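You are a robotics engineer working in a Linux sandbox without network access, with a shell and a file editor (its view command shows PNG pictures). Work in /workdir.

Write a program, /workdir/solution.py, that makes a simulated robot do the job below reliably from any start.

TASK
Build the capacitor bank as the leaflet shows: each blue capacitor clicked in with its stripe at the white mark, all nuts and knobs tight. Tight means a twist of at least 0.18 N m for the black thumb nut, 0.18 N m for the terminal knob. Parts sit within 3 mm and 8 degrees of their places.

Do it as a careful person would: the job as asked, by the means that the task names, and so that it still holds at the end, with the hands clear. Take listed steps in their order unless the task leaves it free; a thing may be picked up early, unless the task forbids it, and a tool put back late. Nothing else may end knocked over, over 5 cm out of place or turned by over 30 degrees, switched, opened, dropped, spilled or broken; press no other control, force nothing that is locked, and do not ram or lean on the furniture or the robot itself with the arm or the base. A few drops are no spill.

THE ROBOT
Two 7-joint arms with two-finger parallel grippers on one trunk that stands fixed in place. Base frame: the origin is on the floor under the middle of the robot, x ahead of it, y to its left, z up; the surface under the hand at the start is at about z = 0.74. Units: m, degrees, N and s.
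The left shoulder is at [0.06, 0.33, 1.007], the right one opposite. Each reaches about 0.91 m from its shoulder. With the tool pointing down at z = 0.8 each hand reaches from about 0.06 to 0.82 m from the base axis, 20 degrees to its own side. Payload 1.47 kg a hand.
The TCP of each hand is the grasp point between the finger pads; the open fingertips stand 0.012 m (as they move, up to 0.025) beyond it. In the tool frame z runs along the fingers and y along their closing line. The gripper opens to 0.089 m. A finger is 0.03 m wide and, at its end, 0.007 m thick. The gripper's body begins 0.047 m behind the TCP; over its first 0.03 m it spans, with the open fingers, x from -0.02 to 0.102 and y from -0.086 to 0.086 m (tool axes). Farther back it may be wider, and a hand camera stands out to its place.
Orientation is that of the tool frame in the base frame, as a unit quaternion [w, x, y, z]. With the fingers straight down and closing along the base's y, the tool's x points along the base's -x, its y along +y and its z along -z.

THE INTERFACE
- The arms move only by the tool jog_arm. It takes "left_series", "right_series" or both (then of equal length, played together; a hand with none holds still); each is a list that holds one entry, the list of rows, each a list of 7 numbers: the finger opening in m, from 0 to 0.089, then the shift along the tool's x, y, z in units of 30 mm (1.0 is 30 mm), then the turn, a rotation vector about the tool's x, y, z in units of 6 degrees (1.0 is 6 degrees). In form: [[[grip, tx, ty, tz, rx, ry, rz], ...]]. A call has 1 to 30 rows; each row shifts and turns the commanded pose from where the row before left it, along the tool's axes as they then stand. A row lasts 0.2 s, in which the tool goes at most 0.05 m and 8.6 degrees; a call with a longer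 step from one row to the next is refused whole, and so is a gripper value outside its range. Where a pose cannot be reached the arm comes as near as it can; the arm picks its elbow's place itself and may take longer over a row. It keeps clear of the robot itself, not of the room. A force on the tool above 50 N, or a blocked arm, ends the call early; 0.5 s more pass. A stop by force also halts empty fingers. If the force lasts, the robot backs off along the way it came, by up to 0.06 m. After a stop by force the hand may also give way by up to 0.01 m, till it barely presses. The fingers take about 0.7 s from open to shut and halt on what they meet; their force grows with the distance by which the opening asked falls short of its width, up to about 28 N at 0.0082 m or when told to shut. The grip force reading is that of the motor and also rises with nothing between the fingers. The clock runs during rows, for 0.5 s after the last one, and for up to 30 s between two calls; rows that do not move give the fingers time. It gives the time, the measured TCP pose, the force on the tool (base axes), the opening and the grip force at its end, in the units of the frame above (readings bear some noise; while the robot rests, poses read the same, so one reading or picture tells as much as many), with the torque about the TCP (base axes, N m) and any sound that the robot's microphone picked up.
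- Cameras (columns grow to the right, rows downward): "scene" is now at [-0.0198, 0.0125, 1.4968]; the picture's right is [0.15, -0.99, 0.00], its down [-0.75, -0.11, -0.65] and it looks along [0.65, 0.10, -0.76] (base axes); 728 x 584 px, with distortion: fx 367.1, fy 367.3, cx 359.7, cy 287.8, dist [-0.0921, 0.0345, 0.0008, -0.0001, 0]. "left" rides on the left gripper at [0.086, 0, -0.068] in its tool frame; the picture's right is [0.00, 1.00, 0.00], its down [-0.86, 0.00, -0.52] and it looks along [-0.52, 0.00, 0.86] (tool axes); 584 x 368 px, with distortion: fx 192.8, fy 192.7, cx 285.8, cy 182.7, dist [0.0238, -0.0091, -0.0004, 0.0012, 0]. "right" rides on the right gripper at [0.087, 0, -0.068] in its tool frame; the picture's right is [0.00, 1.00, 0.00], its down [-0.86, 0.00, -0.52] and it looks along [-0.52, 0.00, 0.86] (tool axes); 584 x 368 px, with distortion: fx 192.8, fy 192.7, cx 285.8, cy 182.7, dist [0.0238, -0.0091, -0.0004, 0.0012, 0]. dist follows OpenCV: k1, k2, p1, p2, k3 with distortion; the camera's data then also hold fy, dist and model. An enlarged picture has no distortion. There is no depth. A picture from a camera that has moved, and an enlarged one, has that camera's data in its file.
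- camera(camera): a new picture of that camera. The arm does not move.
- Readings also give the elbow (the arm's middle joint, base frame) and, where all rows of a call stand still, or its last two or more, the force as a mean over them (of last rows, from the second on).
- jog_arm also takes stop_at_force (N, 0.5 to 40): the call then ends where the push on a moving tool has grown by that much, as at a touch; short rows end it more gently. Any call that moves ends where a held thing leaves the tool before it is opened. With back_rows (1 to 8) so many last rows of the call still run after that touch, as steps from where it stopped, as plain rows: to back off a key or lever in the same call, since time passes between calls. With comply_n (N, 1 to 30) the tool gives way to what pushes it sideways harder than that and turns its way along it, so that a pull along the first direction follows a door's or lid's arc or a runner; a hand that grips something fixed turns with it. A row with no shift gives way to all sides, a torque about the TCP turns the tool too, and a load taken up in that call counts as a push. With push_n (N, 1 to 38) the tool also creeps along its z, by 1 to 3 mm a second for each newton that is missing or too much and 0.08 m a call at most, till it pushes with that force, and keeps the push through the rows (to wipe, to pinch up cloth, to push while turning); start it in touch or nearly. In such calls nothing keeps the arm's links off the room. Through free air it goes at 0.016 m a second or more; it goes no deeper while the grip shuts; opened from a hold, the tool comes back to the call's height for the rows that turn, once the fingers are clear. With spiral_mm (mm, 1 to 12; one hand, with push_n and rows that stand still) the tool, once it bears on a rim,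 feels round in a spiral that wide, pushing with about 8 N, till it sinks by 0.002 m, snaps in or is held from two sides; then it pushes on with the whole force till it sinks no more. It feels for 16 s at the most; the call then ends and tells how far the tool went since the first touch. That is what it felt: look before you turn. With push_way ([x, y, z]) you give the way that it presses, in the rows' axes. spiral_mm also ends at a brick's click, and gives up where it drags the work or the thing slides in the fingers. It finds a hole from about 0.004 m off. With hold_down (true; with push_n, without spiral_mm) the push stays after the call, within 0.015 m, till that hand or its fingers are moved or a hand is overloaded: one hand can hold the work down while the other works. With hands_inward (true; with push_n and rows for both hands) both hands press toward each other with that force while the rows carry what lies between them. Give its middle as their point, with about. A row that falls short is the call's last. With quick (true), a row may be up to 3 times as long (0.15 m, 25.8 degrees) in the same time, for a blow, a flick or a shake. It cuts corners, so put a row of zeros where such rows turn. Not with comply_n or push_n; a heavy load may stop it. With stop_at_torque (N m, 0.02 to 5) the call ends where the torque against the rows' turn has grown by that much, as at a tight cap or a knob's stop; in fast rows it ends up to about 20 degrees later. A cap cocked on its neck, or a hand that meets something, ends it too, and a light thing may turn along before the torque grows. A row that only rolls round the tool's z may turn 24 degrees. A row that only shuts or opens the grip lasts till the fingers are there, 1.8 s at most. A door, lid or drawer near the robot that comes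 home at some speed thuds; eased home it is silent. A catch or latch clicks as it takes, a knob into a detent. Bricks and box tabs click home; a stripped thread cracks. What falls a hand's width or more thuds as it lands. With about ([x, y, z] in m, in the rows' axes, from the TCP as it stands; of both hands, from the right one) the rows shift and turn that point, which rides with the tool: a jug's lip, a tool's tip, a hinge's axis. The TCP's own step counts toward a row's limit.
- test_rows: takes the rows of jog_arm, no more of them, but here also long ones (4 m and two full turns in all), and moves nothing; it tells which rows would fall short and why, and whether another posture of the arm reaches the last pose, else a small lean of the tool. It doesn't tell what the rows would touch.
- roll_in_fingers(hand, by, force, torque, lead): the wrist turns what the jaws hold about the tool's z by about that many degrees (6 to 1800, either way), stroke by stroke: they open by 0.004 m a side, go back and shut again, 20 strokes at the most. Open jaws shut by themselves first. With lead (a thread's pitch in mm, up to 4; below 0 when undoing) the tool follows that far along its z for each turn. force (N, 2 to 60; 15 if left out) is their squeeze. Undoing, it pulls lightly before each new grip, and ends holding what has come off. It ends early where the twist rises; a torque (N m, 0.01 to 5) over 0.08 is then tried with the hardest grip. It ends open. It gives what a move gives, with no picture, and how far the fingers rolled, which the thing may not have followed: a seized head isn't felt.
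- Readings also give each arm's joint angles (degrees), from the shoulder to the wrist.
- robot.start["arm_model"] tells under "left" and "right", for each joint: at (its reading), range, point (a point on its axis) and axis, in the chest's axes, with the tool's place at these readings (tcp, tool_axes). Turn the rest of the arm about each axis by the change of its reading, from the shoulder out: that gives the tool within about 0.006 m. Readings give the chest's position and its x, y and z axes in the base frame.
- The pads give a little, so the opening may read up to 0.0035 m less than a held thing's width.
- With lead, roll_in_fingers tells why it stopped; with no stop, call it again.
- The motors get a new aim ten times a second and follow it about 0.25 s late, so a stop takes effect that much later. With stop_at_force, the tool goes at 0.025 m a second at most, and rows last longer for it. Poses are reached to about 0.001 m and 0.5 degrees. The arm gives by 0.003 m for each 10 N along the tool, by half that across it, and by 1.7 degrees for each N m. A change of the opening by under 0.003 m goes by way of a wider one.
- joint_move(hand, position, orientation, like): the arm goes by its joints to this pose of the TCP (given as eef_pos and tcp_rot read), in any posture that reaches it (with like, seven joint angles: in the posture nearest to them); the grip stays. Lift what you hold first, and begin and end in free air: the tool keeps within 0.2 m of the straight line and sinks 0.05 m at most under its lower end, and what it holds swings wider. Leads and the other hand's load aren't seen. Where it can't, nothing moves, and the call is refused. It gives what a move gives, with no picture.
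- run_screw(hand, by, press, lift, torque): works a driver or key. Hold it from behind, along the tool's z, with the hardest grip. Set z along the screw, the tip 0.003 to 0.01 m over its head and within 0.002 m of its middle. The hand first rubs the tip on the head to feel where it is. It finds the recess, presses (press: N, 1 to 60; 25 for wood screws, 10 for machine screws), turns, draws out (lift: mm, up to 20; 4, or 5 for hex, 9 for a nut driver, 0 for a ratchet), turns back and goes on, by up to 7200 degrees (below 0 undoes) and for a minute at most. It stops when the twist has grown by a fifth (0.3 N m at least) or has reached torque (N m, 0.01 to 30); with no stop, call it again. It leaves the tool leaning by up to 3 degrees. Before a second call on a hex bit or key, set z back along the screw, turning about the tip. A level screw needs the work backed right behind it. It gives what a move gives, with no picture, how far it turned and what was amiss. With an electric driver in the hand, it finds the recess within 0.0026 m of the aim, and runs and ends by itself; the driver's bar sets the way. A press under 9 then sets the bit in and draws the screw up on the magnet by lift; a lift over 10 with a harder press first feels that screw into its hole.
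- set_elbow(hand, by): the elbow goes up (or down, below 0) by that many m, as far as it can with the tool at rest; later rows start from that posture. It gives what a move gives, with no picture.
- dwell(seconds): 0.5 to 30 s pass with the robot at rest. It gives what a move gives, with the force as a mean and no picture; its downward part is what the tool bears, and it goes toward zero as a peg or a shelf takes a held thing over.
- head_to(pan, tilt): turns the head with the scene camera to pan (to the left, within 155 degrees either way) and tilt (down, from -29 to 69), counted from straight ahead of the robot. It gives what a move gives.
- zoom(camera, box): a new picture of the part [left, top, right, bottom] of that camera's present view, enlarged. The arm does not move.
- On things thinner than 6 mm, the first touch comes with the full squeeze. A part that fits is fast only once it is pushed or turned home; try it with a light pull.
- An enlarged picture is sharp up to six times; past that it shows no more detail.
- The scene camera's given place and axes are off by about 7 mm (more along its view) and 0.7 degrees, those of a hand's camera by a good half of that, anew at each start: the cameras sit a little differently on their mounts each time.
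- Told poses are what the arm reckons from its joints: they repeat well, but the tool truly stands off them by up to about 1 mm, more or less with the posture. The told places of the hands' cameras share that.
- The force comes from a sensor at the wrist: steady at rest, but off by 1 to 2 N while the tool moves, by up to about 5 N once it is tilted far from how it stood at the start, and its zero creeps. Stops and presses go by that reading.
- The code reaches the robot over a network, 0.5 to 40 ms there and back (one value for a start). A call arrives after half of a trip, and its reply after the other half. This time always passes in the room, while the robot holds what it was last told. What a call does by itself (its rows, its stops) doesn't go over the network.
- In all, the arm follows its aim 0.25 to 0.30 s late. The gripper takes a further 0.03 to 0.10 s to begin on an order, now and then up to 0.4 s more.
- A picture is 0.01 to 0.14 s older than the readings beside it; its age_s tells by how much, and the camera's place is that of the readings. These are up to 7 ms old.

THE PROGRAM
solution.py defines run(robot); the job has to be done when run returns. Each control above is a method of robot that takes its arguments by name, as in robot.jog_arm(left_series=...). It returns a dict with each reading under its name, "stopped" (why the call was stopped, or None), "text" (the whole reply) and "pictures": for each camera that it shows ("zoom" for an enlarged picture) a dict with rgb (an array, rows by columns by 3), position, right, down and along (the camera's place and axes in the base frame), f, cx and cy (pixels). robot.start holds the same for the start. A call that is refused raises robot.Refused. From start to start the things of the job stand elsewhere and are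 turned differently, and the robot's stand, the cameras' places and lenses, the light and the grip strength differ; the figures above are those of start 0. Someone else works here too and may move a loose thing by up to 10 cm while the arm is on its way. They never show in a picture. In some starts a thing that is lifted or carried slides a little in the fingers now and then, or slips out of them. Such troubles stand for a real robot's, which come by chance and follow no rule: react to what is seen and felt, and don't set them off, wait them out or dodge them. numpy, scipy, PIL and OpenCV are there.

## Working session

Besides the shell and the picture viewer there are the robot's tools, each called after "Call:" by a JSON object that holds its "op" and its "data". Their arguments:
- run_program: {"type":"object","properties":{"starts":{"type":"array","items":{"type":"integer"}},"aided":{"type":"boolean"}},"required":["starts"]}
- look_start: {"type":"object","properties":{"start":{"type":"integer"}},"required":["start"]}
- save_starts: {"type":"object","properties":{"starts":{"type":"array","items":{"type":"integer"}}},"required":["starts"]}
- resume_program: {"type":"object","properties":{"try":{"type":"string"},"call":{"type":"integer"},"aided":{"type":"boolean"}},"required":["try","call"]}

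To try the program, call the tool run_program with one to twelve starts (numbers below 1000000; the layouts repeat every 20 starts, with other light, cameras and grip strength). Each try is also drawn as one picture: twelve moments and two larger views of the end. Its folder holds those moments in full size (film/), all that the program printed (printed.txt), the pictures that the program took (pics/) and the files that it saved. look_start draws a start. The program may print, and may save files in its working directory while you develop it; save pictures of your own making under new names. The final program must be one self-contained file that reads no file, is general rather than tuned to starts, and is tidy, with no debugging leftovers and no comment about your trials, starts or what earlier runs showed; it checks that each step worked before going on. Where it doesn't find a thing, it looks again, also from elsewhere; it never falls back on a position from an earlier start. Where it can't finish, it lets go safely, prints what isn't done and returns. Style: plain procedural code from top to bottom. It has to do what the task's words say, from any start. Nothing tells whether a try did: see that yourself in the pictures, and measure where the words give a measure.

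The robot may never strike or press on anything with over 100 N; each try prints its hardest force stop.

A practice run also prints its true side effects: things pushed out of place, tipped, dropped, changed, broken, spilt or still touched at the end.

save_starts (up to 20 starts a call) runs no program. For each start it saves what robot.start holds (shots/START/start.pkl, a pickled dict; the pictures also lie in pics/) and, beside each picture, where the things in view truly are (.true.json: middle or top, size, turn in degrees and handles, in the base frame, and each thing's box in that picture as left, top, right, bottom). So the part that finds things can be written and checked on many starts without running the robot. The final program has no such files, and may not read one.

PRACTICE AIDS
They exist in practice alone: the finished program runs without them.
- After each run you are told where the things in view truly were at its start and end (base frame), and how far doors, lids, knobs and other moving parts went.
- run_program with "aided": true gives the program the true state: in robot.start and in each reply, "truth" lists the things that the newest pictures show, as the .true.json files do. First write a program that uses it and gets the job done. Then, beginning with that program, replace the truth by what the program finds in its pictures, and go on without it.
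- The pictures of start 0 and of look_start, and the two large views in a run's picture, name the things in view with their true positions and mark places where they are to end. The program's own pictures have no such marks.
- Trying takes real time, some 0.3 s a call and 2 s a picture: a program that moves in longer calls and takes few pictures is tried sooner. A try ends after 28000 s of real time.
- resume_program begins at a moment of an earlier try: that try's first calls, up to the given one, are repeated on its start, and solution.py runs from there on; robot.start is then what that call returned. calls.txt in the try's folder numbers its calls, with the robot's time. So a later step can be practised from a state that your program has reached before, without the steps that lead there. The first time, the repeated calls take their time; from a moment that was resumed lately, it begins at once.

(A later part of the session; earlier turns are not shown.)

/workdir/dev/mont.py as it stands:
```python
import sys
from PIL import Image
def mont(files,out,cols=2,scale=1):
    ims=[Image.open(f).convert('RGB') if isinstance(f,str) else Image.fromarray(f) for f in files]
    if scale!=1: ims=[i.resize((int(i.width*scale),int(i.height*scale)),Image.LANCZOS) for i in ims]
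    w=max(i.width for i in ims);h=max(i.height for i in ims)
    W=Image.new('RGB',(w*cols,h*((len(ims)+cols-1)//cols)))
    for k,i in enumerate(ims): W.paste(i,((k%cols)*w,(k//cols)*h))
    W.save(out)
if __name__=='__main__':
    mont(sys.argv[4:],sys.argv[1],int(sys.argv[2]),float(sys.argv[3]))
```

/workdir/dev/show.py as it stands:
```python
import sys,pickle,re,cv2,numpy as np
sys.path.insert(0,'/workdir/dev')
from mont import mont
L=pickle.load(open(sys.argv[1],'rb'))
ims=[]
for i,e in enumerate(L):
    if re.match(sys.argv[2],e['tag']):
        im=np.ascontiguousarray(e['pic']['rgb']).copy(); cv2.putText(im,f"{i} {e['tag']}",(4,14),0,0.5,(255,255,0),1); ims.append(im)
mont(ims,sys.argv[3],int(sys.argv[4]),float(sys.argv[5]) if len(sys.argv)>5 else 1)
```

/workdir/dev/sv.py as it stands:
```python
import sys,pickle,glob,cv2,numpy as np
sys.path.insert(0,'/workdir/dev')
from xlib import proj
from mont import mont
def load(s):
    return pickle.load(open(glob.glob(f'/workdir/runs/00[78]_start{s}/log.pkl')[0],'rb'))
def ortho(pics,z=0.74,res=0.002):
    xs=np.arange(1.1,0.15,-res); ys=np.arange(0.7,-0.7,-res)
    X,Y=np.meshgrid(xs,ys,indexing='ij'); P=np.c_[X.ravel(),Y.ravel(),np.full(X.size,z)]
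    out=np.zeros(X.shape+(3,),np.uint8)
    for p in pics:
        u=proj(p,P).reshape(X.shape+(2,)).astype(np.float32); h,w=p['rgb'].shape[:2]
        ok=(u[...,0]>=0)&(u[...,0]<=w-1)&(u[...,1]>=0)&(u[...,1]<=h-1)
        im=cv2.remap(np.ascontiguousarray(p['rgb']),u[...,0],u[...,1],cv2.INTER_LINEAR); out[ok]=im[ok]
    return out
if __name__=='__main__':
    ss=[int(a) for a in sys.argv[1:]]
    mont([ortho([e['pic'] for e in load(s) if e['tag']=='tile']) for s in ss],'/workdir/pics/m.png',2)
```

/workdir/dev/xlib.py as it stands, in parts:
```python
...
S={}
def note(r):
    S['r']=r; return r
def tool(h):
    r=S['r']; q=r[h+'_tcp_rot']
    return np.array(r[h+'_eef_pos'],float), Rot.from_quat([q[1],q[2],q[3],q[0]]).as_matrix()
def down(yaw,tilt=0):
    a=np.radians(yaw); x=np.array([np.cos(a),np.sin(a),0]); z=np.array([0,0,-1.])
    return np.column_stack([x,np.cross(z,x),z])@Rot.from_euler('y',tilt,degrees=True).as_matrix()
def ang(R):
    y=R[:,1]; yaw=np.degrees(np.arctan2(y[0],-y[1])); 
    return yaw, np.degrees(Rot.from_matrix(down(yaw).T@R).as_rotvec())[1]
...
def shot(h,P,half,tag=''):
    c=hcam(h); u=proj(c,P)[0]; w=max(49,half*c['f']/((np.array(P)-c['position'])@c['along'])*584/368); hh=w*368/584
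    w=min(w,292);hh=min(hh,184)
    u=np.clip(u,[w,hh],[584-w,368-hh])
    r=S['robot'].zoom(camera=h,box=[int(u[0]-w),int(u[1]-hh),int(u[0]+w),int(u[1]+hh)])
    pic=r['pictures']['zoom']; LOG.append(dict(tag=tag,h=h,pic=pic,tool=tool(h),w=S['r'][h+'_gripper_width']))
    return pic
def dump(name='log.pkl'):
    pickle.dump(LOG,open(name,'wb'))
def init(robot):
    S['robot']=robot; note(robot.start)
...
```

View /workdir/pics/m.png

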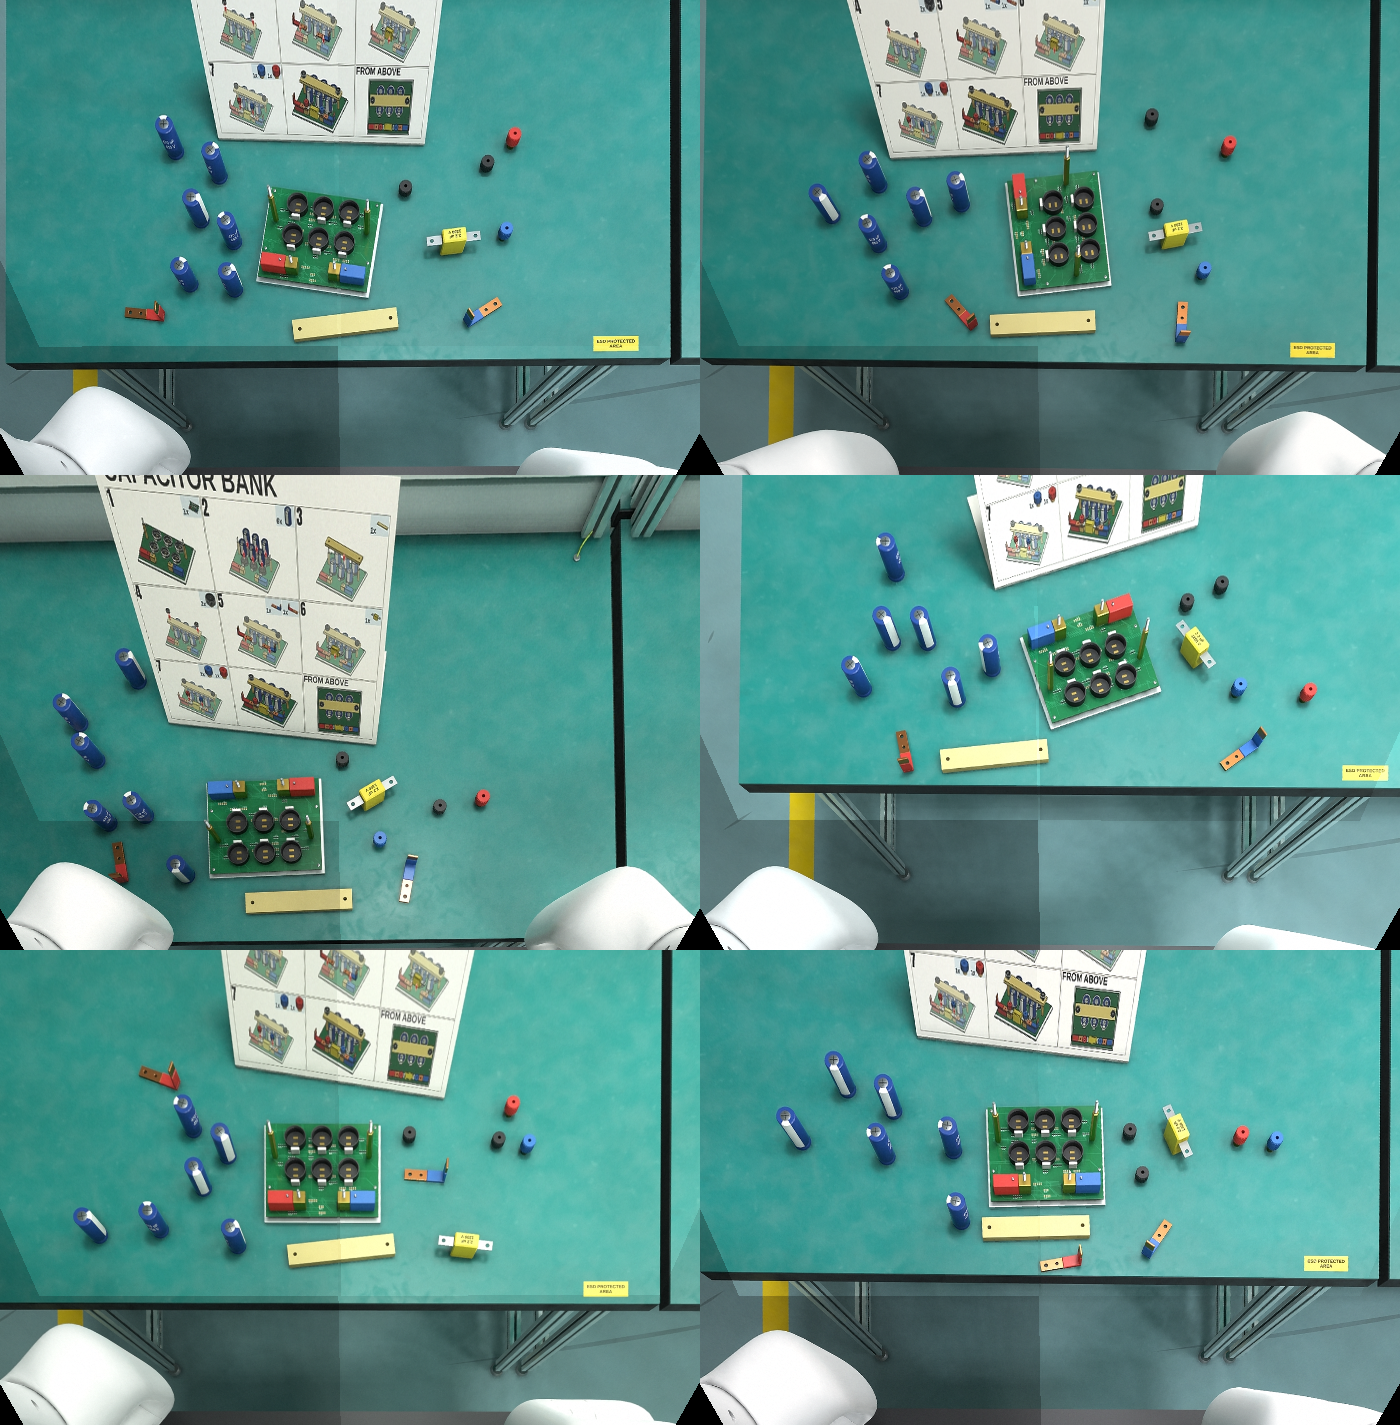

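```bash
cd /workdir; cat > /tmp/a.py <<'E'
import sys
sys.path.insert(0,'/workdir/dev')
from sv import *
ss=[1,2,4,5,7,8,9,10,11,12,13,15,17,19]
ims=[]
for s in ss:
    im=ortho([e['pic'] for e in load(s) if e['tag']=='tile'],res=0.003); cv2.putText(im,str(s),(4,24),0,0.8,(255,0,0),2); ims.append(im)
mont(ims,'/workdir/pics/m.png',3)
E
python3 /tmp/a.py
```

```text
(no output)
```

View /workdir/pics/m.png

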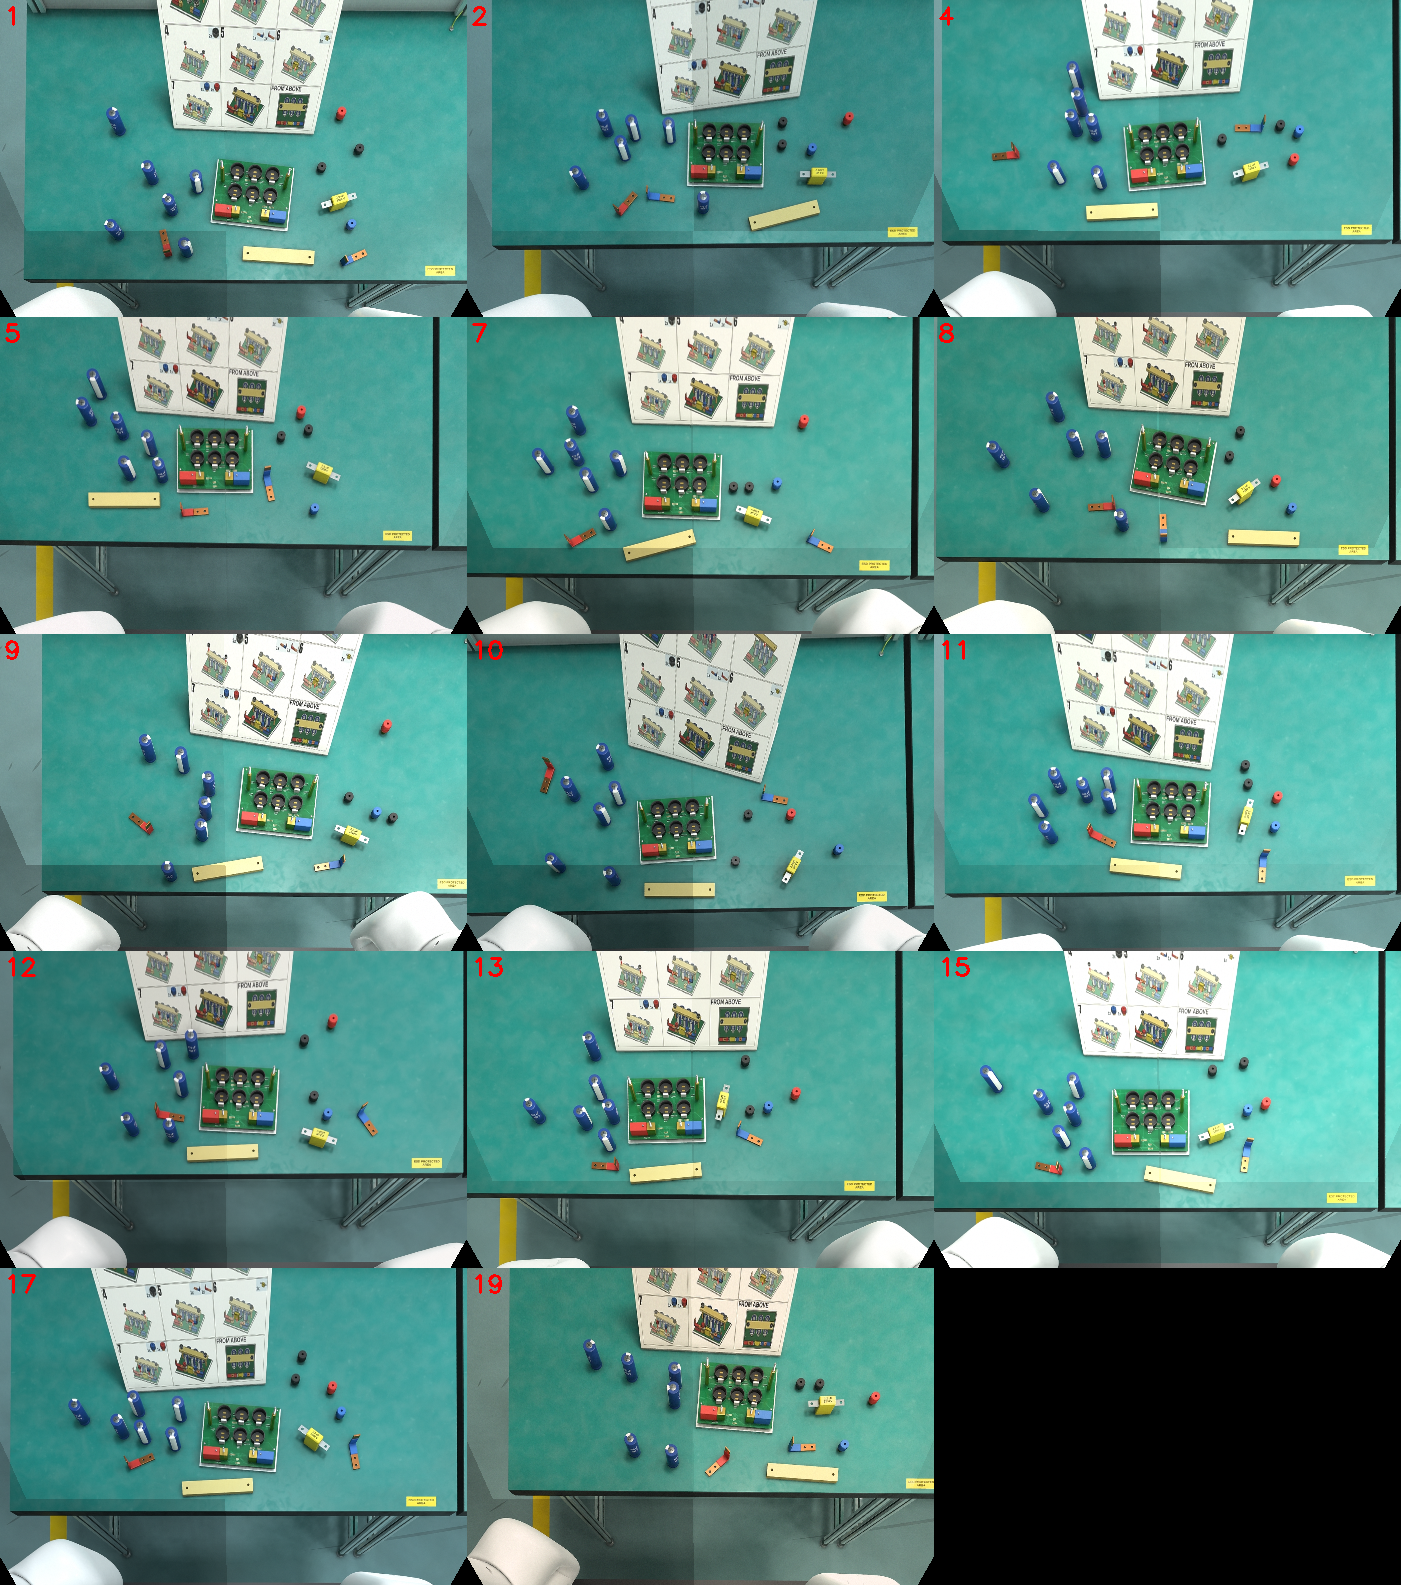

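```bash
cd /workdir; cat > /tmp/a.py <<'E'
import sys
sys.path.insert(0,'/workdir/dev')
from sv import *
for t in load(10)[-1]['truth']: print(t)
E
python3 /tmp/a.py; cat dev/e4.py | head -40; ls runs/006_start10; cat runs/006_start10/printed.txt | tail -20
```

```text
{'name': 'link board', 'centre': [0.521, 0.07, 0.781], 'size': [0.232, 0.192, 0.082], 'yaw': -87.0, 'tilt': 0, 'foot_top_z': [0.74, 0.822]}
{'name': 'hold-down strap', 'centre': [0.337, 0.063, 0.745], 'size': [0.212, 0.04, 0.01], 'yaw': -91.0, 'tilt': 0, 'foot_top_z': [0.74, 0.75]}
{'name': 'sleeved bus bar', 'centre': [0.685, 0.464, 0.757], 'size': [0.081, 0.021, 0.034], 'yaw': -19.0, 'tilt': 0, 'foot_top_z': [0.74, 0.774]}
{'name': 'sleeved bus bar', 'centre': [0.612, -0.229, 0.757], 'size': [0.081, 0.021, 0.034], 'yaw': 78.0, 'tilt': 0, 'foot_top_z': [0.74, 0.774]}
{'name': 'snubber capacitor', 'centre': [0.393, -0.274, 0.757], 'size': [0.106, 0.026, 0.034], 'yaw': 151.0, 'tilt': 0, 'foot_top_z': [0.74, 0.774]}
{'name': 'link capacitor', 'centre': [0.618, 0.242, 0.765], 'size': [0.035, 0.035, 0.05], 'yaw': -81.0, 'tilt': 0, 'foot_top_z': [0.74, 0.79]}
{'name': 'link capacitor', 'centre': [0.728, 0.277, 0.765], 'size': [0.035, 0.035, 0.05], 'yaw': 158.0, 'tilt': 0, 'foot_top_z': [0.74, 0.79]}
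{'name': 'link capacitor', 'centre': [0.633, 0.381, 0.765], 'size': [0.035, 0.035, 0.05], 'yaw': 82.0, 'tilt': 0, 'foot_top_z': [0.74, 0.79]}
{'name': 'link capacitor', 'centre': [0.371, 0.26, 0.765], 'size': [0.035, 0.035, 0.05], 'yaw': -166.0, 'tilt': 0, 'foot_top_z': [0.74, 0.79]}
{'name': 'link capacitor', 'centre': [0.556, 0.288, 0.765], 'size': [0.035, 0.035, 0.05], 'yaw': -26.0, 'tilt': 0, 'foot_top_z': [0.74, 0.79]}
{'name': 'link capacitor', 'centre': [0.414, 0.428, 0.765], 'size': [0.035, 0.035, 0.05], 'yaw': -106.0, 'tilt': 0, 'foot_top_z': [0.74, 0.79]}
{'name': 'black thumb nut', 'centre': [0.419, -0.107, 0.748], 'size': [0.026, 0.026, 0.016], 'yaw': -123.0, 'tilt': 0, 'foot_top_z': [0.74, 0.756]}
{'name': 'terminal knob', 'centre': [0.553, -0.273, 0.751], 'size': [0.026, 0.026, 0.023], 'yaw': 35.0, 'tilt': 0, 'foot_top_z': [0.74, 0.763]}
{'name': 'black thumb nut', 'centre': [0.559, -0.147, 0.748], 'size': [0.026, 0.026, 0.016], 'yaw': 61.0, 'tilt': 0, 'foot_top_z': [0.74, 0.756]}
{'name': 'terminal knob', 'centre': [0.445, -0.413, 0.751], 'size': [0.026, 0.026, 0.023], 'yaw': -2.0, 'tilt': 0, 'foot_top_z': [0.74, 0.763]}
{'name': 'bay fan', 'centre': [0.41, -1.03, 0.78], 'size': [0.08, 0.038, 0.08], 'yaw': -87.0, 'tilt': 0, 'foot_top_z': [0.74, 0.82]}
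C={}
def rows_to(h,pos,R1,n,g=0.05):
    p,R=C[h]; rv=Rot.from_matrix(R.T@R1).as_rotvec(); rows=[];pp,RR=p,R
    for k in range(1,n+1):
        pk=p+(np.array(pos)-p)*k/n; Rk=R@Rot.from_rotvec(rv*k/n).as_matrix()
        rows.append([g,*(RR.T@(pk-pp)/0.03),*(np.degrees(Rot.from_matrix(RR.T@Rk).as_rotvec())/6)]); pp,RR=pk,Rk
    C[h]=(np.array(pos,float),R1)
    return [[float(v) for v in r] for r in rows]
def mv(h,pos,R1,n,tag,hold=0,**kw):
    rows=rows_to(h,pos,R1,n)+[[0.05,0,0,0,0,0,0]]*hold
    r=note(S['robot'].jog_arm(**{h+'_series':[rows]},**kw)); err(h,tag); return r
def err(h,tag):
    p,R=tool(h); print(f"{tag:10s}",np.round((p-C[h][0])*1000,1),np.round(np.degrees(Rot.from_matrix(R@C[h][1].T).as_rotvec()),2),S['r']['stopped'] or '')
def run(robot):
    init(robot); h='left'
    go(h,[0.45,0.3,0.95],-90,0)
    note(robot.joint_move(hand=h,position=[0.45,0.3,0.9],orientation=[0,1,0,0],like=[5,0,0,130,0,50,0])); C[h]=(np.array([0.45,0.3,0.9]),down(0)); err(h,'joint'); print(S['r']['text'][:150])
    rng=np.random.default_rng(0)
    P=np.array([0.55,0.1,0.88])
    for k in range(4):
        mv(h,P+rng.normal(size=3)*[.03,.03,.01],down(rng.uniform(-50,50)),14,'big',hold=1)
    for k in range(5):
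        mv(h,C[h][0]+rng.normal(size=3)*0.003,C[h][1],1,'3mm 1row',hold=1)
    for k in range(5):
        mv(h,C[h][0]+rng.normal(size=3)*0.003,C[h][1]@Rot.from_euler('z',2*(-1)**k,degrees=True).as_matrix(),1,'+2deg',hold=1)
    for k in range(4):
        mv(h,C[h][0]+[0,0,0.01*(-1)**k],C[h][1],1,'z10 1row',hold=1)
    for k in range(4):
        mv(h,C[h][0]+[0,0,0.01*(-1)**k],C[h][1],5,'z10 5row',hold=1)
    for k in range(10):
        mv(h,C[h][0]+[0,0.0002,0],C[h][1],1,'y.2')
    for k in range(8):
        mv(h,C[h][0],C[h][1]@Rot.from_euler('z',0.12,degrees=True).as_matrix(),1,'r.12')
    mv(h,[0.6,0.3,0.88],down(0),14,'out')
    for x in (0.72,0.74,0.75,0.76,0.77,0.78,0.79):
        mv(h,[x,0.33,0.88],down(0),3,f'reach{x}',hold=1); print(S['r']['left_joint angles'])
    print(S['r']['text'][:400])
calls.txt
film
film.png
pics
printed.txt
solution.py
reach0.75  [-0.2  0.7  0.2] [0.   0.11 0.23] 
[1.2, 52.2, -2.5, 53.5, 2.1, 74.4, -0.8]
reach0.76  [0.4 0.9 0.2] [0.   0.11 0.23] 
[1.0, 56.6, -2.5, 45.7, 2.2, 77.8, -0.7]
reach0.77  [-0.3  0.6  0.4] [0.   0.11 0.23] 
[0.7, 62.7, -2.4, 34.8, 2.2, 82.6, -0.5]
reach0.78  [-6.8  0.6 -0.1] [0.   0.   0.23] 
[0.5, 67.1, -2.3, 26.9, 2.1, 86.1, -0.4]
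reach0.79  [-14.7   0.8  -1.4] [ 0.   -0.46  0.23] 
[0.3, 72.0, -2.5, 18.1, 2.4, 89.5, -0.3]
time_s: 65.3
left_eef_pos: [0.7753, 0.3308, 0.8786]
left_tcp_rot: [0.0, 1.0, 0.002, 0.004]
left_force: [-0.1, 0.4, 0.1]
left_torque: [-0.05, -0.02, 0.02]
left_gripper_width: 0.05
left_gripper_force: 0.0
left_joint angles: [0.3, 72.0, -2.5, 18.1, 2.4, 89.5, -0.3]
left_elbow: [0.355, 0.331, 1.0479]
left hand out of reach, approached as far as the arm can: row 3 (row 3: the arm is stretched; short by
```

```bash
cd /workdir; python3 dev/show.py runs/004_start10/log.pkl 'cupF|cap|strap' pics/m.png 4 0.7
```

```text
(no output)
```

View /workdir/pics/m.png

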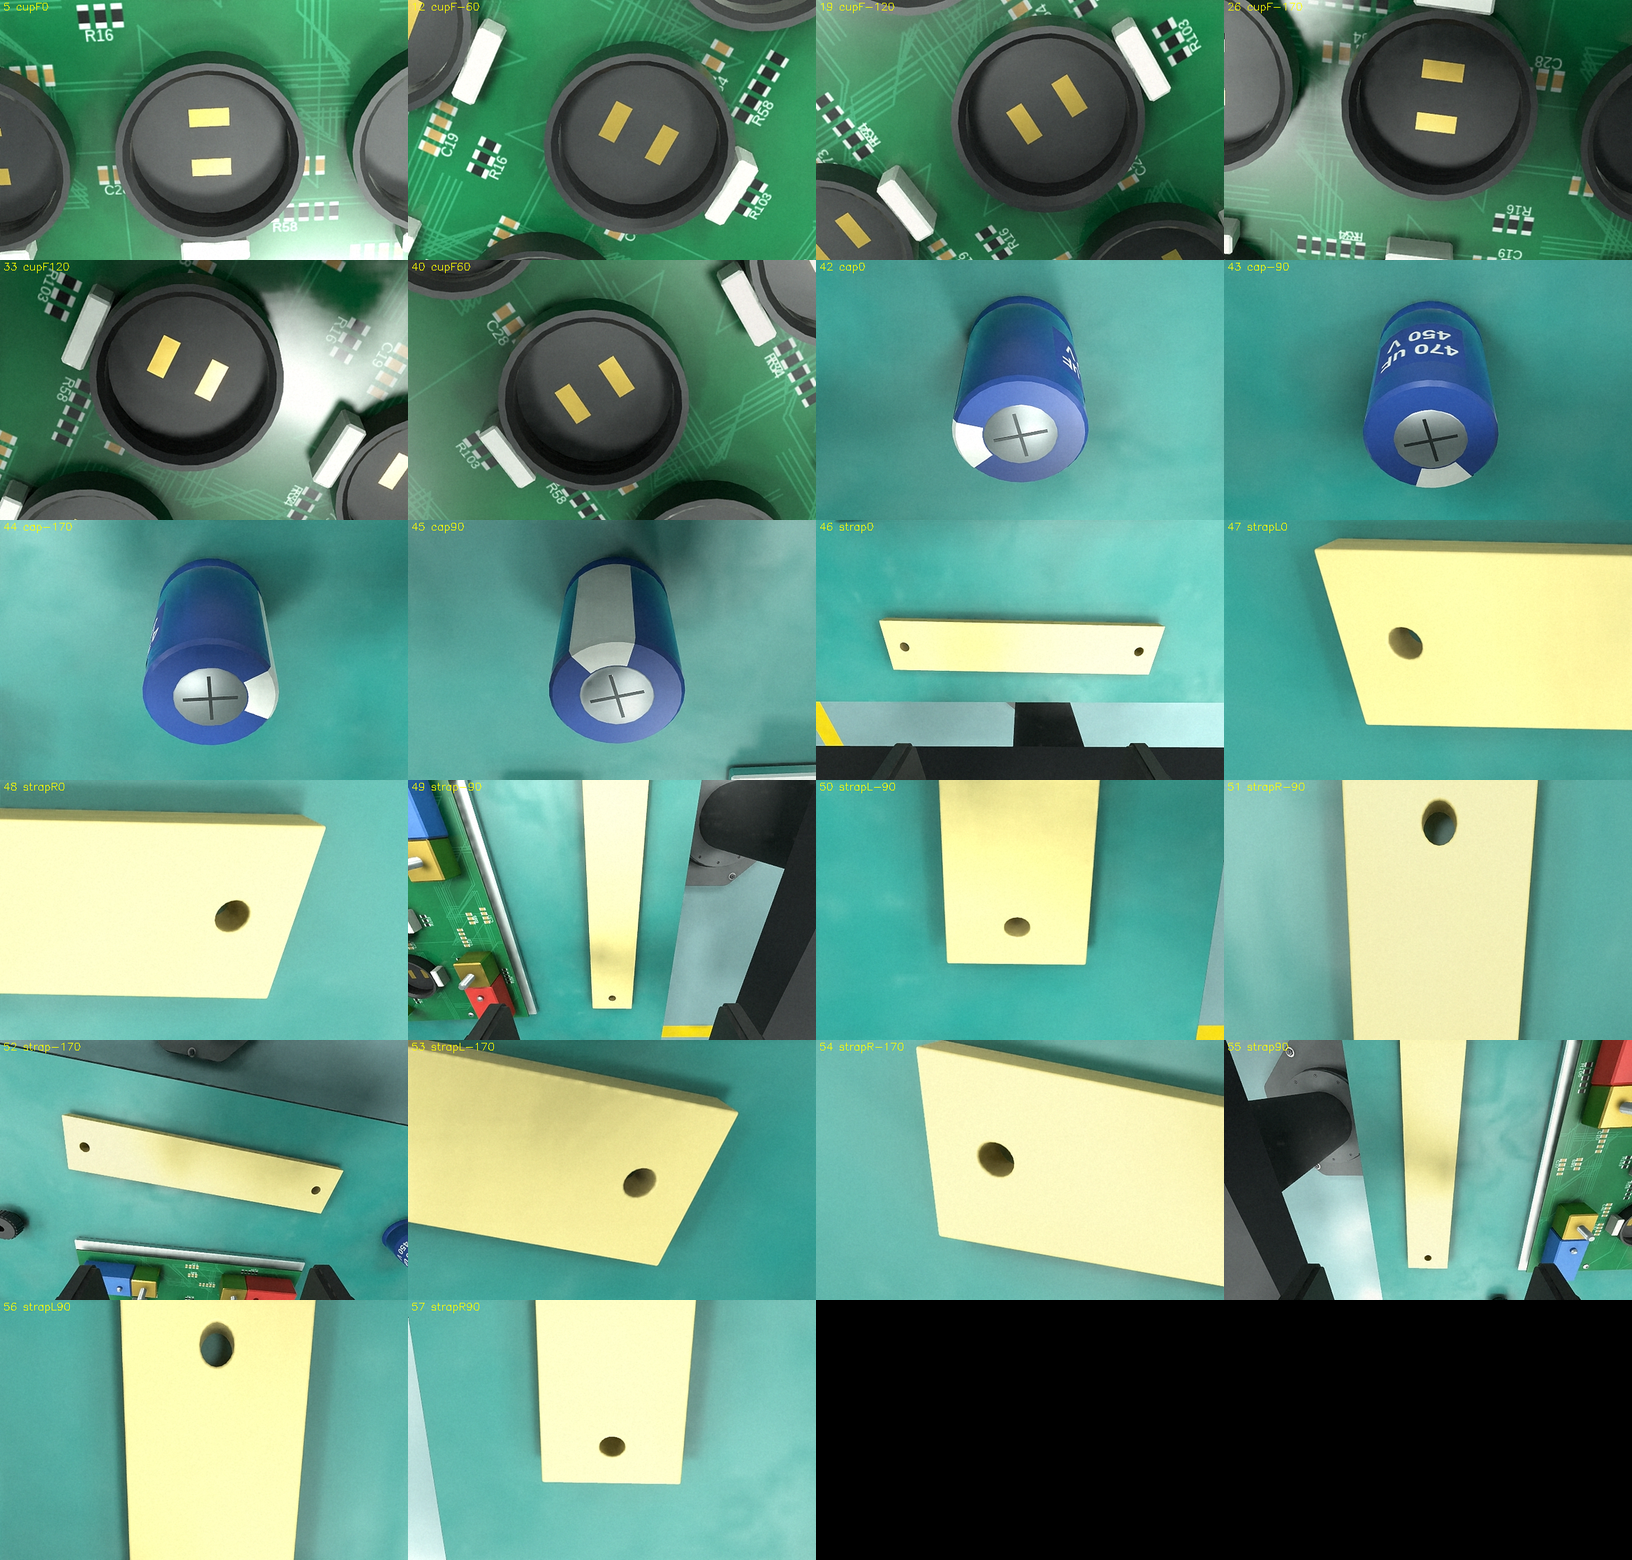

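```bash
cd /workdir; cat > dev/ylib.py <<'E'
C={};G={'left':0.089,'right':0.089}
SG={'left':1,'right':-1}
def sync(h):
    p,R=tool(h); C[h]=(p,ang(R)[0],ang(R)[1])
def mv(h,pos=None,yaw=None,tilt=None,grip=None,step=0.045,turn=8,hold=0,tag=None,**kw):
    if h not in C: sync(h)
    p,y0,t0=C[h]; R=down(y0,t0); pos=p if pos is None else np.array(pos,float)
    if grip is not None: G[h]=grip
    g=G[h]; yaw=y0 if yaw is None else yaw; tilt=t0 if tilt is None else tilt
    sgn=SG[h]; j7=S['r'][h+'_joint angles'][6]*sgn
    b=lambda q:np.degrees(np.arctan2(q[1]-0.33*sgn,q[0]-0.06))
    dy=(yaw-y0+180)%360-180
    if abs(dy)>20: dy=min((dy,dy-360,dy+360),key=lambda d:abs(j7+d-(b(pos)-b(p))))
    n=int(max(1,np.ceil(np.linalg.norm(pos-p)/step),np.ceil(np.hypot(dy,tilt-t0)/turn)))
    rows=[];pp,RR=p,R
    for k in range(1,n+1):
        s=k/n; pk=p+(pos-p)*s; Rk=down(y0+dy*s,t0+(tilt-t0)*s)
        rows.append([g,*(RR.T@(pk-pp)/0.03),*(np.degrees(Rot.from_matrix(RR.T@Rk).as_rotvec())/6)]); pp,RR=pk,Rk
    rows+=[[g,0,0,0,0,0,0]]*hold
    rows=[[float(v) for v in r] for r in rows]
    C[h]=(pos,y0+dy,tilt)
    for i in range(0,len(rows),30):
        r=note(S['robot'].jog_arm(**{h+'_series':[rows[i:i+30]]},**kw))
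        if r['stopped']: break
    if r['stopped'] or 'push_n' in kw or 'comply_n' in kw: sync(h)
    if tag: say(h,tag)
    return r
def extra(r):
    keys=('time_s','left_','right_','chest','head pan','truth')
    return ' | '.join(l for l in r['text'].split('\n') if l and not l.startswith(keys))[:700]
def say(h,tag):
    r=S['r']; p,R=tool(h)
    print(f"{tag}: t={r['time_s']} p={np.round((p-[0,0,0.74])*1e3,1)} a={np.round(ang(R),1)} F={r[h+'_force']} T={r[h+'_torque']} w={r[h+'_gripper_width']} gf={r[h+'_gripper_force']} {extra(r)}")
def rel(h,d,**kw):
    return mv(h,C[h][0]+np.array(d)*1e-3,**kw)
def ext(w): return np.sqrt(0.055**2-(w/2-0.009)**2)-0.030
def truth(name,near):
    r=S['robot'].camera(camera='scene'); c=[t for t in r['truth'] if t['name']==name]
    t=min(c,key=lambda t:np.hypot(t['centre'][0]-near[0],t['centre'][1]-near[1])); return t
def tshow(t): return f"{t['name']} {t['centre']} yaw {t['yaw']} tilt {t['tilt']}"
BP=np.array([0.5211,0.0703]); BY=-87.3
def onb(x,y,z):
    a=np.radians(BY); return np.r_[BP+np.array([np.cos(a)*x-np.sin(a)*y,np.sin(a)*x+np.cos(a)*y])*1e-3,0.74+z*1e-3]
def park(h): 
    mv(h,[C[h][0][0],C[h][0][1],1.0]) if h in C else None
    mv(h,[0.2,0.72*SG[h],1.02],70*SG[h],0)
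E
cat > dev/e6.py <<'E'
def run(robot):
    init(robot); h='left'
    park('right')
    caps=[(0.556,0.288,-26),(0.618,0.242,-81),(0.633,0.381,82)]
    for (x,y,cy),cup,mode in zip(caps,[(52,58),(0,58),(-52,58)],range(3)):
        pyaw=BY; gy=pyaw+(cy-BY)   # tool yaw at pick
        if abs((gy+180)%360-180)>150: pyaw+=180; gy+=180
        z=0.74+0.026+ext(0.035)
        mv(h,[x,y,0.90],gy,0,grip=0.055,tag='over')
        mv(h,[x,y,z],step=0.02,tag='down')
        mv(h,grip=0,tag='shut')
        mv(h,[x,y,0.90],tag='up')
        shot(h,[x,y,0.89],0.04,'held'); shot(h,[x,y,0.89],0.2,'heldw')
        P=onb(*cup,0)+[0.0015*mode,0,0]
        mv(h,[P[0],P[1],0.90],pyaw,tag='overcup')
        mv(h,[P[0],P[1],z+0.028],step=0.02,hold=2,tag='near')
        shot(h,onb(*cup,24),0.06,'near')
        for k in range(12):
            r=rel(h,[0,0,-2],hold=2,tag=f'step{k}')
            if r[h+'_force'][2]>32 or r['stopped']: break
        shot(h,onb(*cup,24),0.06,'in')
        rel(h,[0,0,5],hold=2,tag='relax')
        mv(h,grip=0.046,tag='open')
        mv(h,[P[0],P[1],0.90])
        shot(h,onb(*cup,24),0.06,'after')
    park(h)
    for t in robot.camera(camera='scene')['truth']:
        if 'link' in t['name']: print(tshow(t))
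    dump()
E
cat dev/xlib.py dev/ylib.py dev/e6.py > solution.py; cd dev; python3 m_board.py | head -1
```

```text
pose [0.5193 0.0711 0.748 ] [ -0.0189   0.0711 -87.2359]
```

Call:
{"op": "run_program", "data": {"starts": [10], "aided": true}}

```text
start 10: the program ran to its end; ended at 103 s after 80 calls; force stops 0; side effects: none; picture: runs/009_start10/film.png
truly, at the start (base frame, m): link board middle [0.521, 0.07, 0.781], turned -87.0 degrees; hold-down strap middle [0.337, 0.063, 0.745], turned -91.0 degrees; sleeved bus bar middle [0.685, 0.464, 0.757], turned -19.0 degrees; sleeved bus bar middle [0.612, -0.229, 0.757], turned 78.0 degrees; snubber capacitor middle [0.393, -0.274, 0.757], turned 151.0 degrees; link capacitor middle [0.618, 0.242, 0.765], turned -81.0 degrees; link capacitor middle [0.728, 0.277, 0.765], turned 158.0 degrees; link capacitor middle [0.633, 0.381, 0.765], turned 82.0 degrees; link capacitor middle [0.371, 0.26, 0.765], turned -166.0 degrees; link capacitor middle [0.556, 0.288, 0.765], turned -26.0 degrees; link capacitor middle [0.414, 0.428, 0.765], turned -106.0 degrees; black thumb nut middle [0.419, -0.107, 0.748], turned -123.0 degrees; terminal knob middle [0.553, -0.273, 0.751], turned 35.0 degrees; black thumb nut middle [0.559, -0.147, 0.748], turned 61.0 degrees; terminal knob middle [0.445, -0.413, 0.751], turned -2.0 degrees
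truly, at the end (base frame, m): link board middle [0.523, 0.069, 0.781], turned -87.0 degrees; hold-down strap middle [0.337, 0.063, 0.745], turned -91.0 degrees; sleeved bus bar middle [0.685, 0.464, 0.757], turned -19.0 degrees; sleeved bus bar middle [0.612, -0.229, 0.757], turned 78.0 degrees; snubber capacitor middle [0.393, -0.274, 0.757], turned 151.0 degrees; link capacitor middle [0.58, 0.072, 0.779], turned -87.0 degrees; link capacitor middle [0.728, 0.277, 0.765], turned 158.0 degrees; link capacitor middle [0.577, 0.124, 0.779], turned -87.0 degrees; link capacitor middle [0.371, 0.26, 0.765], turned -166.0 degrees; link capacitor middle [0.582, 0.02, 0.779], turned -82.0 degrees; link capacitor middle [0.414, 0.428, 0.765], turned -106.0 degrees; black thumb nut middle [0.419, -0.107, 0.748], turned -123.0 degrees; terminal knob middle [0.553, -0.273, 0.751], turned 35.0 degrees; black thumb nut middle [0.559, -0.147, 0.748], turned 61.0 degrees; terminal knob middle [0.445, -0.413, 0.751], turned -2.0 degrees; bay fan middle [0.41, -1.03, 0.78], turned -87.0 degrees
[110.0, -270.0]
near: t=82.6 p=[576.6 124.5  80. ] a=[-87.3  -0.2] F=[-4.6, 0.1, 4.4] T=[-0.02, 0.32, -0.01] w=0.0349 gf=27.7 left joints allow a turn about the tool's z of: [140.0, -270.0] | heard: snap
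step0: t=83.8 p=[576.7 124.5  80. ] a=[-87.3  -0.2] F=[-7.1, 0.8, 7.6] T=[0.0, 0.37, 0.0] w=0.0349 gf=28.0 left joints allow a turn about the tool's z of: [140.0, -270.0]
step1: t=84.9 p=[576.8 124.5  80. ] a=[-87.3  -0.2] F=[-8.9, 1.4, 11.2] T=[0.03, 0.42, -0.01] w=0.0349 gf=28.2 left joints allow a turn about the tool's z of: [140.0, -270.0]
step2: t=86.0 p=[576.8 124.5  80. ] a=[-87.3  -0.2] F=[-8.5, 1.8, 13.8] T=[0.04, 0.48, -0.02] w=0.0349 gf=27.4 left joints allow a turn about the tool's z of: [140.0, -270.0]
step3: t=87.2 p=[576.9 124.5  80. ] a=[-87.3  -0. ] F=[-10.1, 2.5, 17.2] T=[0.06, 0.54, -0.03] w=0.0349 gf=27.9 left joints allow a turn about the tool's z of: [140.0, -270.0]
step4: t=88.3 p=[577.  124.5  79.9] a=[-87.3  -0. ] F=[-11.9, 3.4, 20.6] T=[0.04, 0.59, -0.04] w=0.0349 gf=27.8 left joints allow a turn about the tool's z of: [140.0, -270.0]
step5: t=89.4 p=[577.  124.5  79.9] a=[-87.2  -0.1] F=[-13.7, 4.2, 24.1] T=[0.04, 0.62, -0.04] w=0.0349 gf=27.7 left joints allow a turn about the tool's z of: [140.0, -270.0]
step6: t=90.6 p=[577.1 124.4  79.9] a=[-87.2  -0.1] F=[-15.8, 4.9, 27.6] T=[0.07, 0.6, -0.03] w=0.0349 gf=28.0 left joints allow a turn about the tool's z of: [140.0, -270.0]
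step7: t=91.7 p=[577.3 124.5  79.8] a=[-87.2  -0. ] F=[-17.9, 5.5, 31.1] T=[0.12, 0.58, 0.03] w=0.0349 gf=28.1 left joints allow a turn about the tool's z of: [140.0, -270.0]
step8: t=92.9 p=[577.5 124.4  79.3] a=[-87.4  -0. ] F=[-19.5, 6.2, 34.0] T=[0.12, 0.63, -0.02] w=0.0349 gf=28.2 left joints allow a turn about the tool's z of: [140.0, -270.0]
relax: t=94.0 p=[577.5 124.4  79.3] a=[-87.4  -0. ] F=[-15.7, 4.6, 26.0] T=[0.08, 0.5, -0.02] w=0.0349 gf=27.8 left joints allow a turn about the tool's z of: [140.0, -270.0]
open: t=95.8 p=[577.3 124.4  79.2] a=[-87.4  -0. ] F=[-0.2, 0.3, 0.4] T=[-0.03, -0.03, 0.01] w=0.0456 gf=0.1 left joints allow a turn about the tool's z of: [140.0, -270.0]
link board [0.523, 0.069, 0.781] yaw -87.0 tilt 0
link capacitor [0.58, 0.072, 0.779] yaw -87.0 tilt 0
link capacitor [0.728, 0.277, 0.765] yaw 158.0 tilt 0
link capacitor [0.577, 0.124, 0.779] yaw -87.0 tilt 0
link capacitor [0.371, 0.26, 0.765] yaw -166.0 tilt 0
link capacitor [0.582, 0.02, 0.779] yaw -82.0 tilt 0
link capacitor [0.414, 0.428, 0.765] yaw -106.0 tilt 0
```

```bash
cd /workdir; sed 's/left joints allow a turn about the tool.s z of: \[[-0-9., ]*\]//' runs/009_start10/printed.txt | cut -c1-220 | head -48; python3 dev/show.py runs/009_start10/log.pkl '.' pics/m.png 5 0.6
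```

```text
over: t=12.1 p=[556.6 289.3 160.6] a=[-25.7  -0.1] F=[-0.2, 0.1, 0.1] T=[-0.01, -0.03, 0.0] w=0.0547 gf=0.1 
down: t=14.0 p=[555.6 288.6  49.9] a=[-25.8  -0.1] F=[0.0, 0.0, -0.3] T=[0.0, 0.01, 0.0] w=0.0547 gf=0.1 
shut: t=15.7 p=[555.6 288.3  50.1] a=[-25.9  -0.1] F=[-0.2, 0.0, 0.1] T=[-0.01, -0.02, 0.0] w=0.0349 gf=27.9 
up: t=16.8 p=[555.2 288.9 160.1] a=[-25.9  -0.1] F=[0.1, 0.2, -0.4] T=[-0.03, 0.03, 0.01] w=0.0349 gf=27.4 
overcup: t=19.0 p=[581.7  21.8 160.3] a=[-87.2  -0. ] F=[0.3, 0.5, -0.4] T=[-0.06, 0.04, 0.0] w=0.0349 gf=27.3 
near: t=20.9 p=[581.4  21.6  78.2] a=[-87.2  -0. ] F=[0.0, 0.3, -0.5] T=[-0.03, 0.01, 0.01] w=0.0349 gf=27.1 
step0: t=22.1 p=[581.4  21.6  76.9] a=[-87.2  -0. ] F=[0.1, 0.2, -0.6] T=[-0.03, 0.02, 0.0] w=0.0349 gf=27.0 
step1: t=23.2 p=[581.2  21.4  74.6] a=[-87.2  -0. ] F=[0.1, 0.1, -0.5] T=[0.0, 0.01, 0.01] w=0.0349 gf=27.4 
step2: t=24.4 p=[581.3  21.7  72.2] a=[-87.2  -0. ] F=[0.0, 0.1, -0.4] T=[-0.03, 0.0, 0.0] w=0.0349 gf=27.4 
step3: t=25.5 p=[580.8  21.3  71.2] a=[-87.2  -0. ] F=[-1.2, 0.5, 1.6] T=[0.0, 0.05, 0.01] w=0.0349 gf=27.3 
step4: t=26.6 p=[580.7  21.6  68.4] a=[-87.2  -0. ] F=[-0.3, 0.3, -0.6] T=[-0.02, 0.03, 0.02] w=0.0349 gf=27.4 
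step5: t=27.8 p=[580.7  21.5  66.4] a=[-87.2  -0. ] F=[-2.6, 0.6, 0.1] T=[-0.01, 0.1, 0.0] w=0.0349 gf=27.6 
step6: t=28.9 p=[580.9  21.6  65.3] a=[-87.2  -0.1] F=[-3.1, 0.9, 1.6] T=[0.02, 0.12, 0.0] w=0.0349 gf=27.3 
step7: t=30.1 p=[580.8  21.6  65.2] a=[-87.2  -0. ] F=[-2.6, 1.2, 3.2] T=[0.02, 0.13, 0.0] w=0.0349 gf=27.5 
step8: t=31.2 p=[580.5  21.4  64.3] a=[-87.2  -0. ] F=[-6.9, 3.4, 7.1] T=[0.05, 0.1, 0.01] w=0.0349 gf=27.3  | heard: snap
step9: t=32.3 p=[580.5  21.4  64.3] a=[-87.2  -0. ] F=[-7.5, 3.5, 9.0] T=[0.08, 0.12, 0.03] w=0.0349 gf=27.5 
step10: t=33.5 p=[580.6  21.4  64.3] a=[-87.2  -0. ] F=[-9.1, 4.4, 12.2] T=[0.11, 0.18, 0.04] w=0.0349 gf=27.7 
step11: t=34.6 p=[581.   21.2  64.2] a=[-87.2  -0. ] F=[-9.8, 5.1, 14.8] T=[0.11, 0.27, 0.02] w=0.0349 gf=27.7 
relax: t=35.8 p=[581.   21.2  64.2] a=[-87.2  -0. ] F=[-5.3, 3.0, 8.1] T=[0.05, 0.16, 0.01] w=0.0349 gf=27.1 
open: t=37.1 p=[581.   21.2  64.3] a=[-87.2  -0. ] F=[-0.1, 0.2, 0.2] T=[-0.03, -0.02, 0.01] w=0.0456 gf=0.0 
over: t=40.1 p=[617.7 243.1 160.1] a=[-81.   -0.1] F=[0.1, 0.3, 0.0] T=[-0.03, 0.0, 0.0] w=0.0545 gf=0.0 
down: t=41.9 p=[617.5 242.3  50.8] a=[-81.1  -0.2] F=[0.1, 0.3, 0.5] T=[-0.04, 0.0, 0.01] w=0.0545 gf=0.1 
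shut: t=43.5 p=[617.6 242.5  50.5] a=[-81.1  -0.1] F=[0.2, 0.2, 0.4] T=[-0.02, 0.03, 0.01] w=0.0349 gf=27.2 
up: t=44.8 p=[617.6 242.6 160.4] a=[-81.1  -0.2] F=[0.0, 0.3, -0.3] T=[-0.04, -0.01, 0.0] w=0.0349 gf=27.7 
overcup: t=46.3 p=[580.2  73.2 160.4] a=[-87.2   0.2] F=[0.0, 0.3, -0.5] T=[-0.04, 0.0, 0.0] w=0.0349 gf=27.9 
near: t=48.3 p=[580.3  73.6  78.8] a=[-87.2   0. ] F=[0.2, 0.3, -0.4] T=[-0.03, 0.02, 0.01] w=0.0349 gf=27.2 
step0: t=49.4 p=[580.7  73.5  76.9] a=[-87.2   0. ] F=[0.1, 0.4, -0.5] T=[-0.06, 0.01, 0.01] w=0.0349 gf=27.9 
step1: t=50.6 p=[580.5  73.5  74.9] a=[-87.2   0. ] F=[0.1, 0.2, -0.5] T=[-0.03, 0.02, 0.01] w=0.0349 gf=27.5 
step2: t=51.7 p=[580.3  73.3  73.1] a=[-87.2   0. ] F=[-0.4, 0.1, 0.1] T=[-0.03, 0.0, 0.02] w=0.0349 gf=27.5 
step3: t=52.8 p=[580.1  72.8  72.2] a=[-87.2   0. ] F=[-2.0, 0.0, 2.6] T=[-0.03, 0.02, 0.02] w=0.0349 gf=27.9 
step4: t=54.0 p=[579.3  72.9  71.3] a=[-87.4   0.2] F=[-2.8, -0.2, 4.1] T=[-0.05, 0.06, 0.01] w=0.0349 gf=27.7 
step5: t=55.1 p=[579.3  72.8  71.2] a=[-87.4   0.1] F=[-5.1, 0.7, 7.6] T=[-0.01, 0.13, 0.01] w=0.0349 gf=28.4 
step6: t=56.2 p=[579.2  72.7  71. ] a=[-87.4   0.1] F=[-6.1, 1.6, 8.0] T=[0.04, 0.26, -0.01] w=0.0349 gf=27.9 
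step7: t=57.4 p=[578.5  72.6  64.4] a=[-87.4  -0. ] F=[-5.4, -0.1, 3.9] T=[-0.03, 0.07, 0.02] w=0.0349 gf=27.9  | heard: snap
step8: t=58.5 p=[578.6  72.6  64.4] a=[-87.4  -0. ] F=[-7.2, 0.8, 7.5] T=[0.0, 0.11, 0.01] w=0.0349 gf=27.5 
step9: t=59.7 p=[578.6  72.6  64.3] a=[-87.4  -0. ] F=[-8.7, 1.5, 10.9] T=[0.02, 0.17, 0.04] w=0.0349 gf=27.9 
step10: t=60.8 p=[578.7  72.6  64.3] a=[-87.4  -0. ] F=[-10.7, 2.7, 14.4] T=[0.03, 0.23, 0.01] w=0.0349 gf=28.1 
step11: t=61.9 p=[578.8  72.6  64.3] a=[-87.4  -0. ] F=[-12.9, 3.6, 18.2] T=[0.08, 0.22, -0.01] w=0.0349 gf=27.4 
relax: t=63.1 p=[578.8  72.6  64.3] a=[-87.4  -0. ] F=[-5.9, 0.8, 8.3] T=[0.0, 0.18, 0.0] w=0.0349 gf=27.2 
open: t=64.9 p=[578.7  72.6  64.3] a=[-87.4   0. ] F=[-0.1, 0.3, 0.4] T=[-0.03, -0.01, 0.01] w=0.0456 gf=0.1 
over: t=71.0 p=[632.8 381.1 161.9] a=[82.1  0.2] F=[0.2, -0.2, 0.4] T=[0.02, 0.02, 0.02] w=0.0547 gf=0.0 
down: t=72.7 p=[632.3 381.6  51.2] a=[82.1  0. ] F=[0.0, 0.2, 0.6] T=[-0.04, 0.0, 0.0] w=0.0547 gf=0.0 
shut: t=74.4 p=[631.9 381.4  51. ] a=[82.1 -0. ] F=[-0.2, 0.2, 0.3] T=[-0.03, -0.02, 0.01] w=0.0349 gf=27.9 
up: t=75.7 p=[632.1 380.8 160.5] a=[82.1 -0. ] F=[-0.1, 0.1, -0.4] T=[0.0, -0.02, 0.02] w=0.0349 gf=27.8 
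overcup: t=80.7 p=[579.  125.1 160.6] a=[-87.2  -0.2] F=[-0.4, 0.2, -0.4] T=[-0.04, -0.06, 0.01] w=0.0349 gf=27.8 
near: t=82.6 p=[576.6 124.5  80. ] a=[-87.3  -0.2] F=[-4.6, 0.1, 4.4] T=[-0.02, 0.32, -0.01] w=0.0349 gf=27.7  | heard: snap
step0: t=83.8 p=[576.7 124.5  80. ] a=[-87.3  -0.2] F=[-7.1, 0.8, 7.6] T=[0.0, 0.37, 0.0] w=0.0349 gf=28.0 
step1: t=84.9 p=[576.8 124.5  80. ] a=[-87.3  -0.2] F=[-8.9, 1.4, 11.2] T=[0.03, 0.42, -0.01] w=0.0349 gf=28.2 
```

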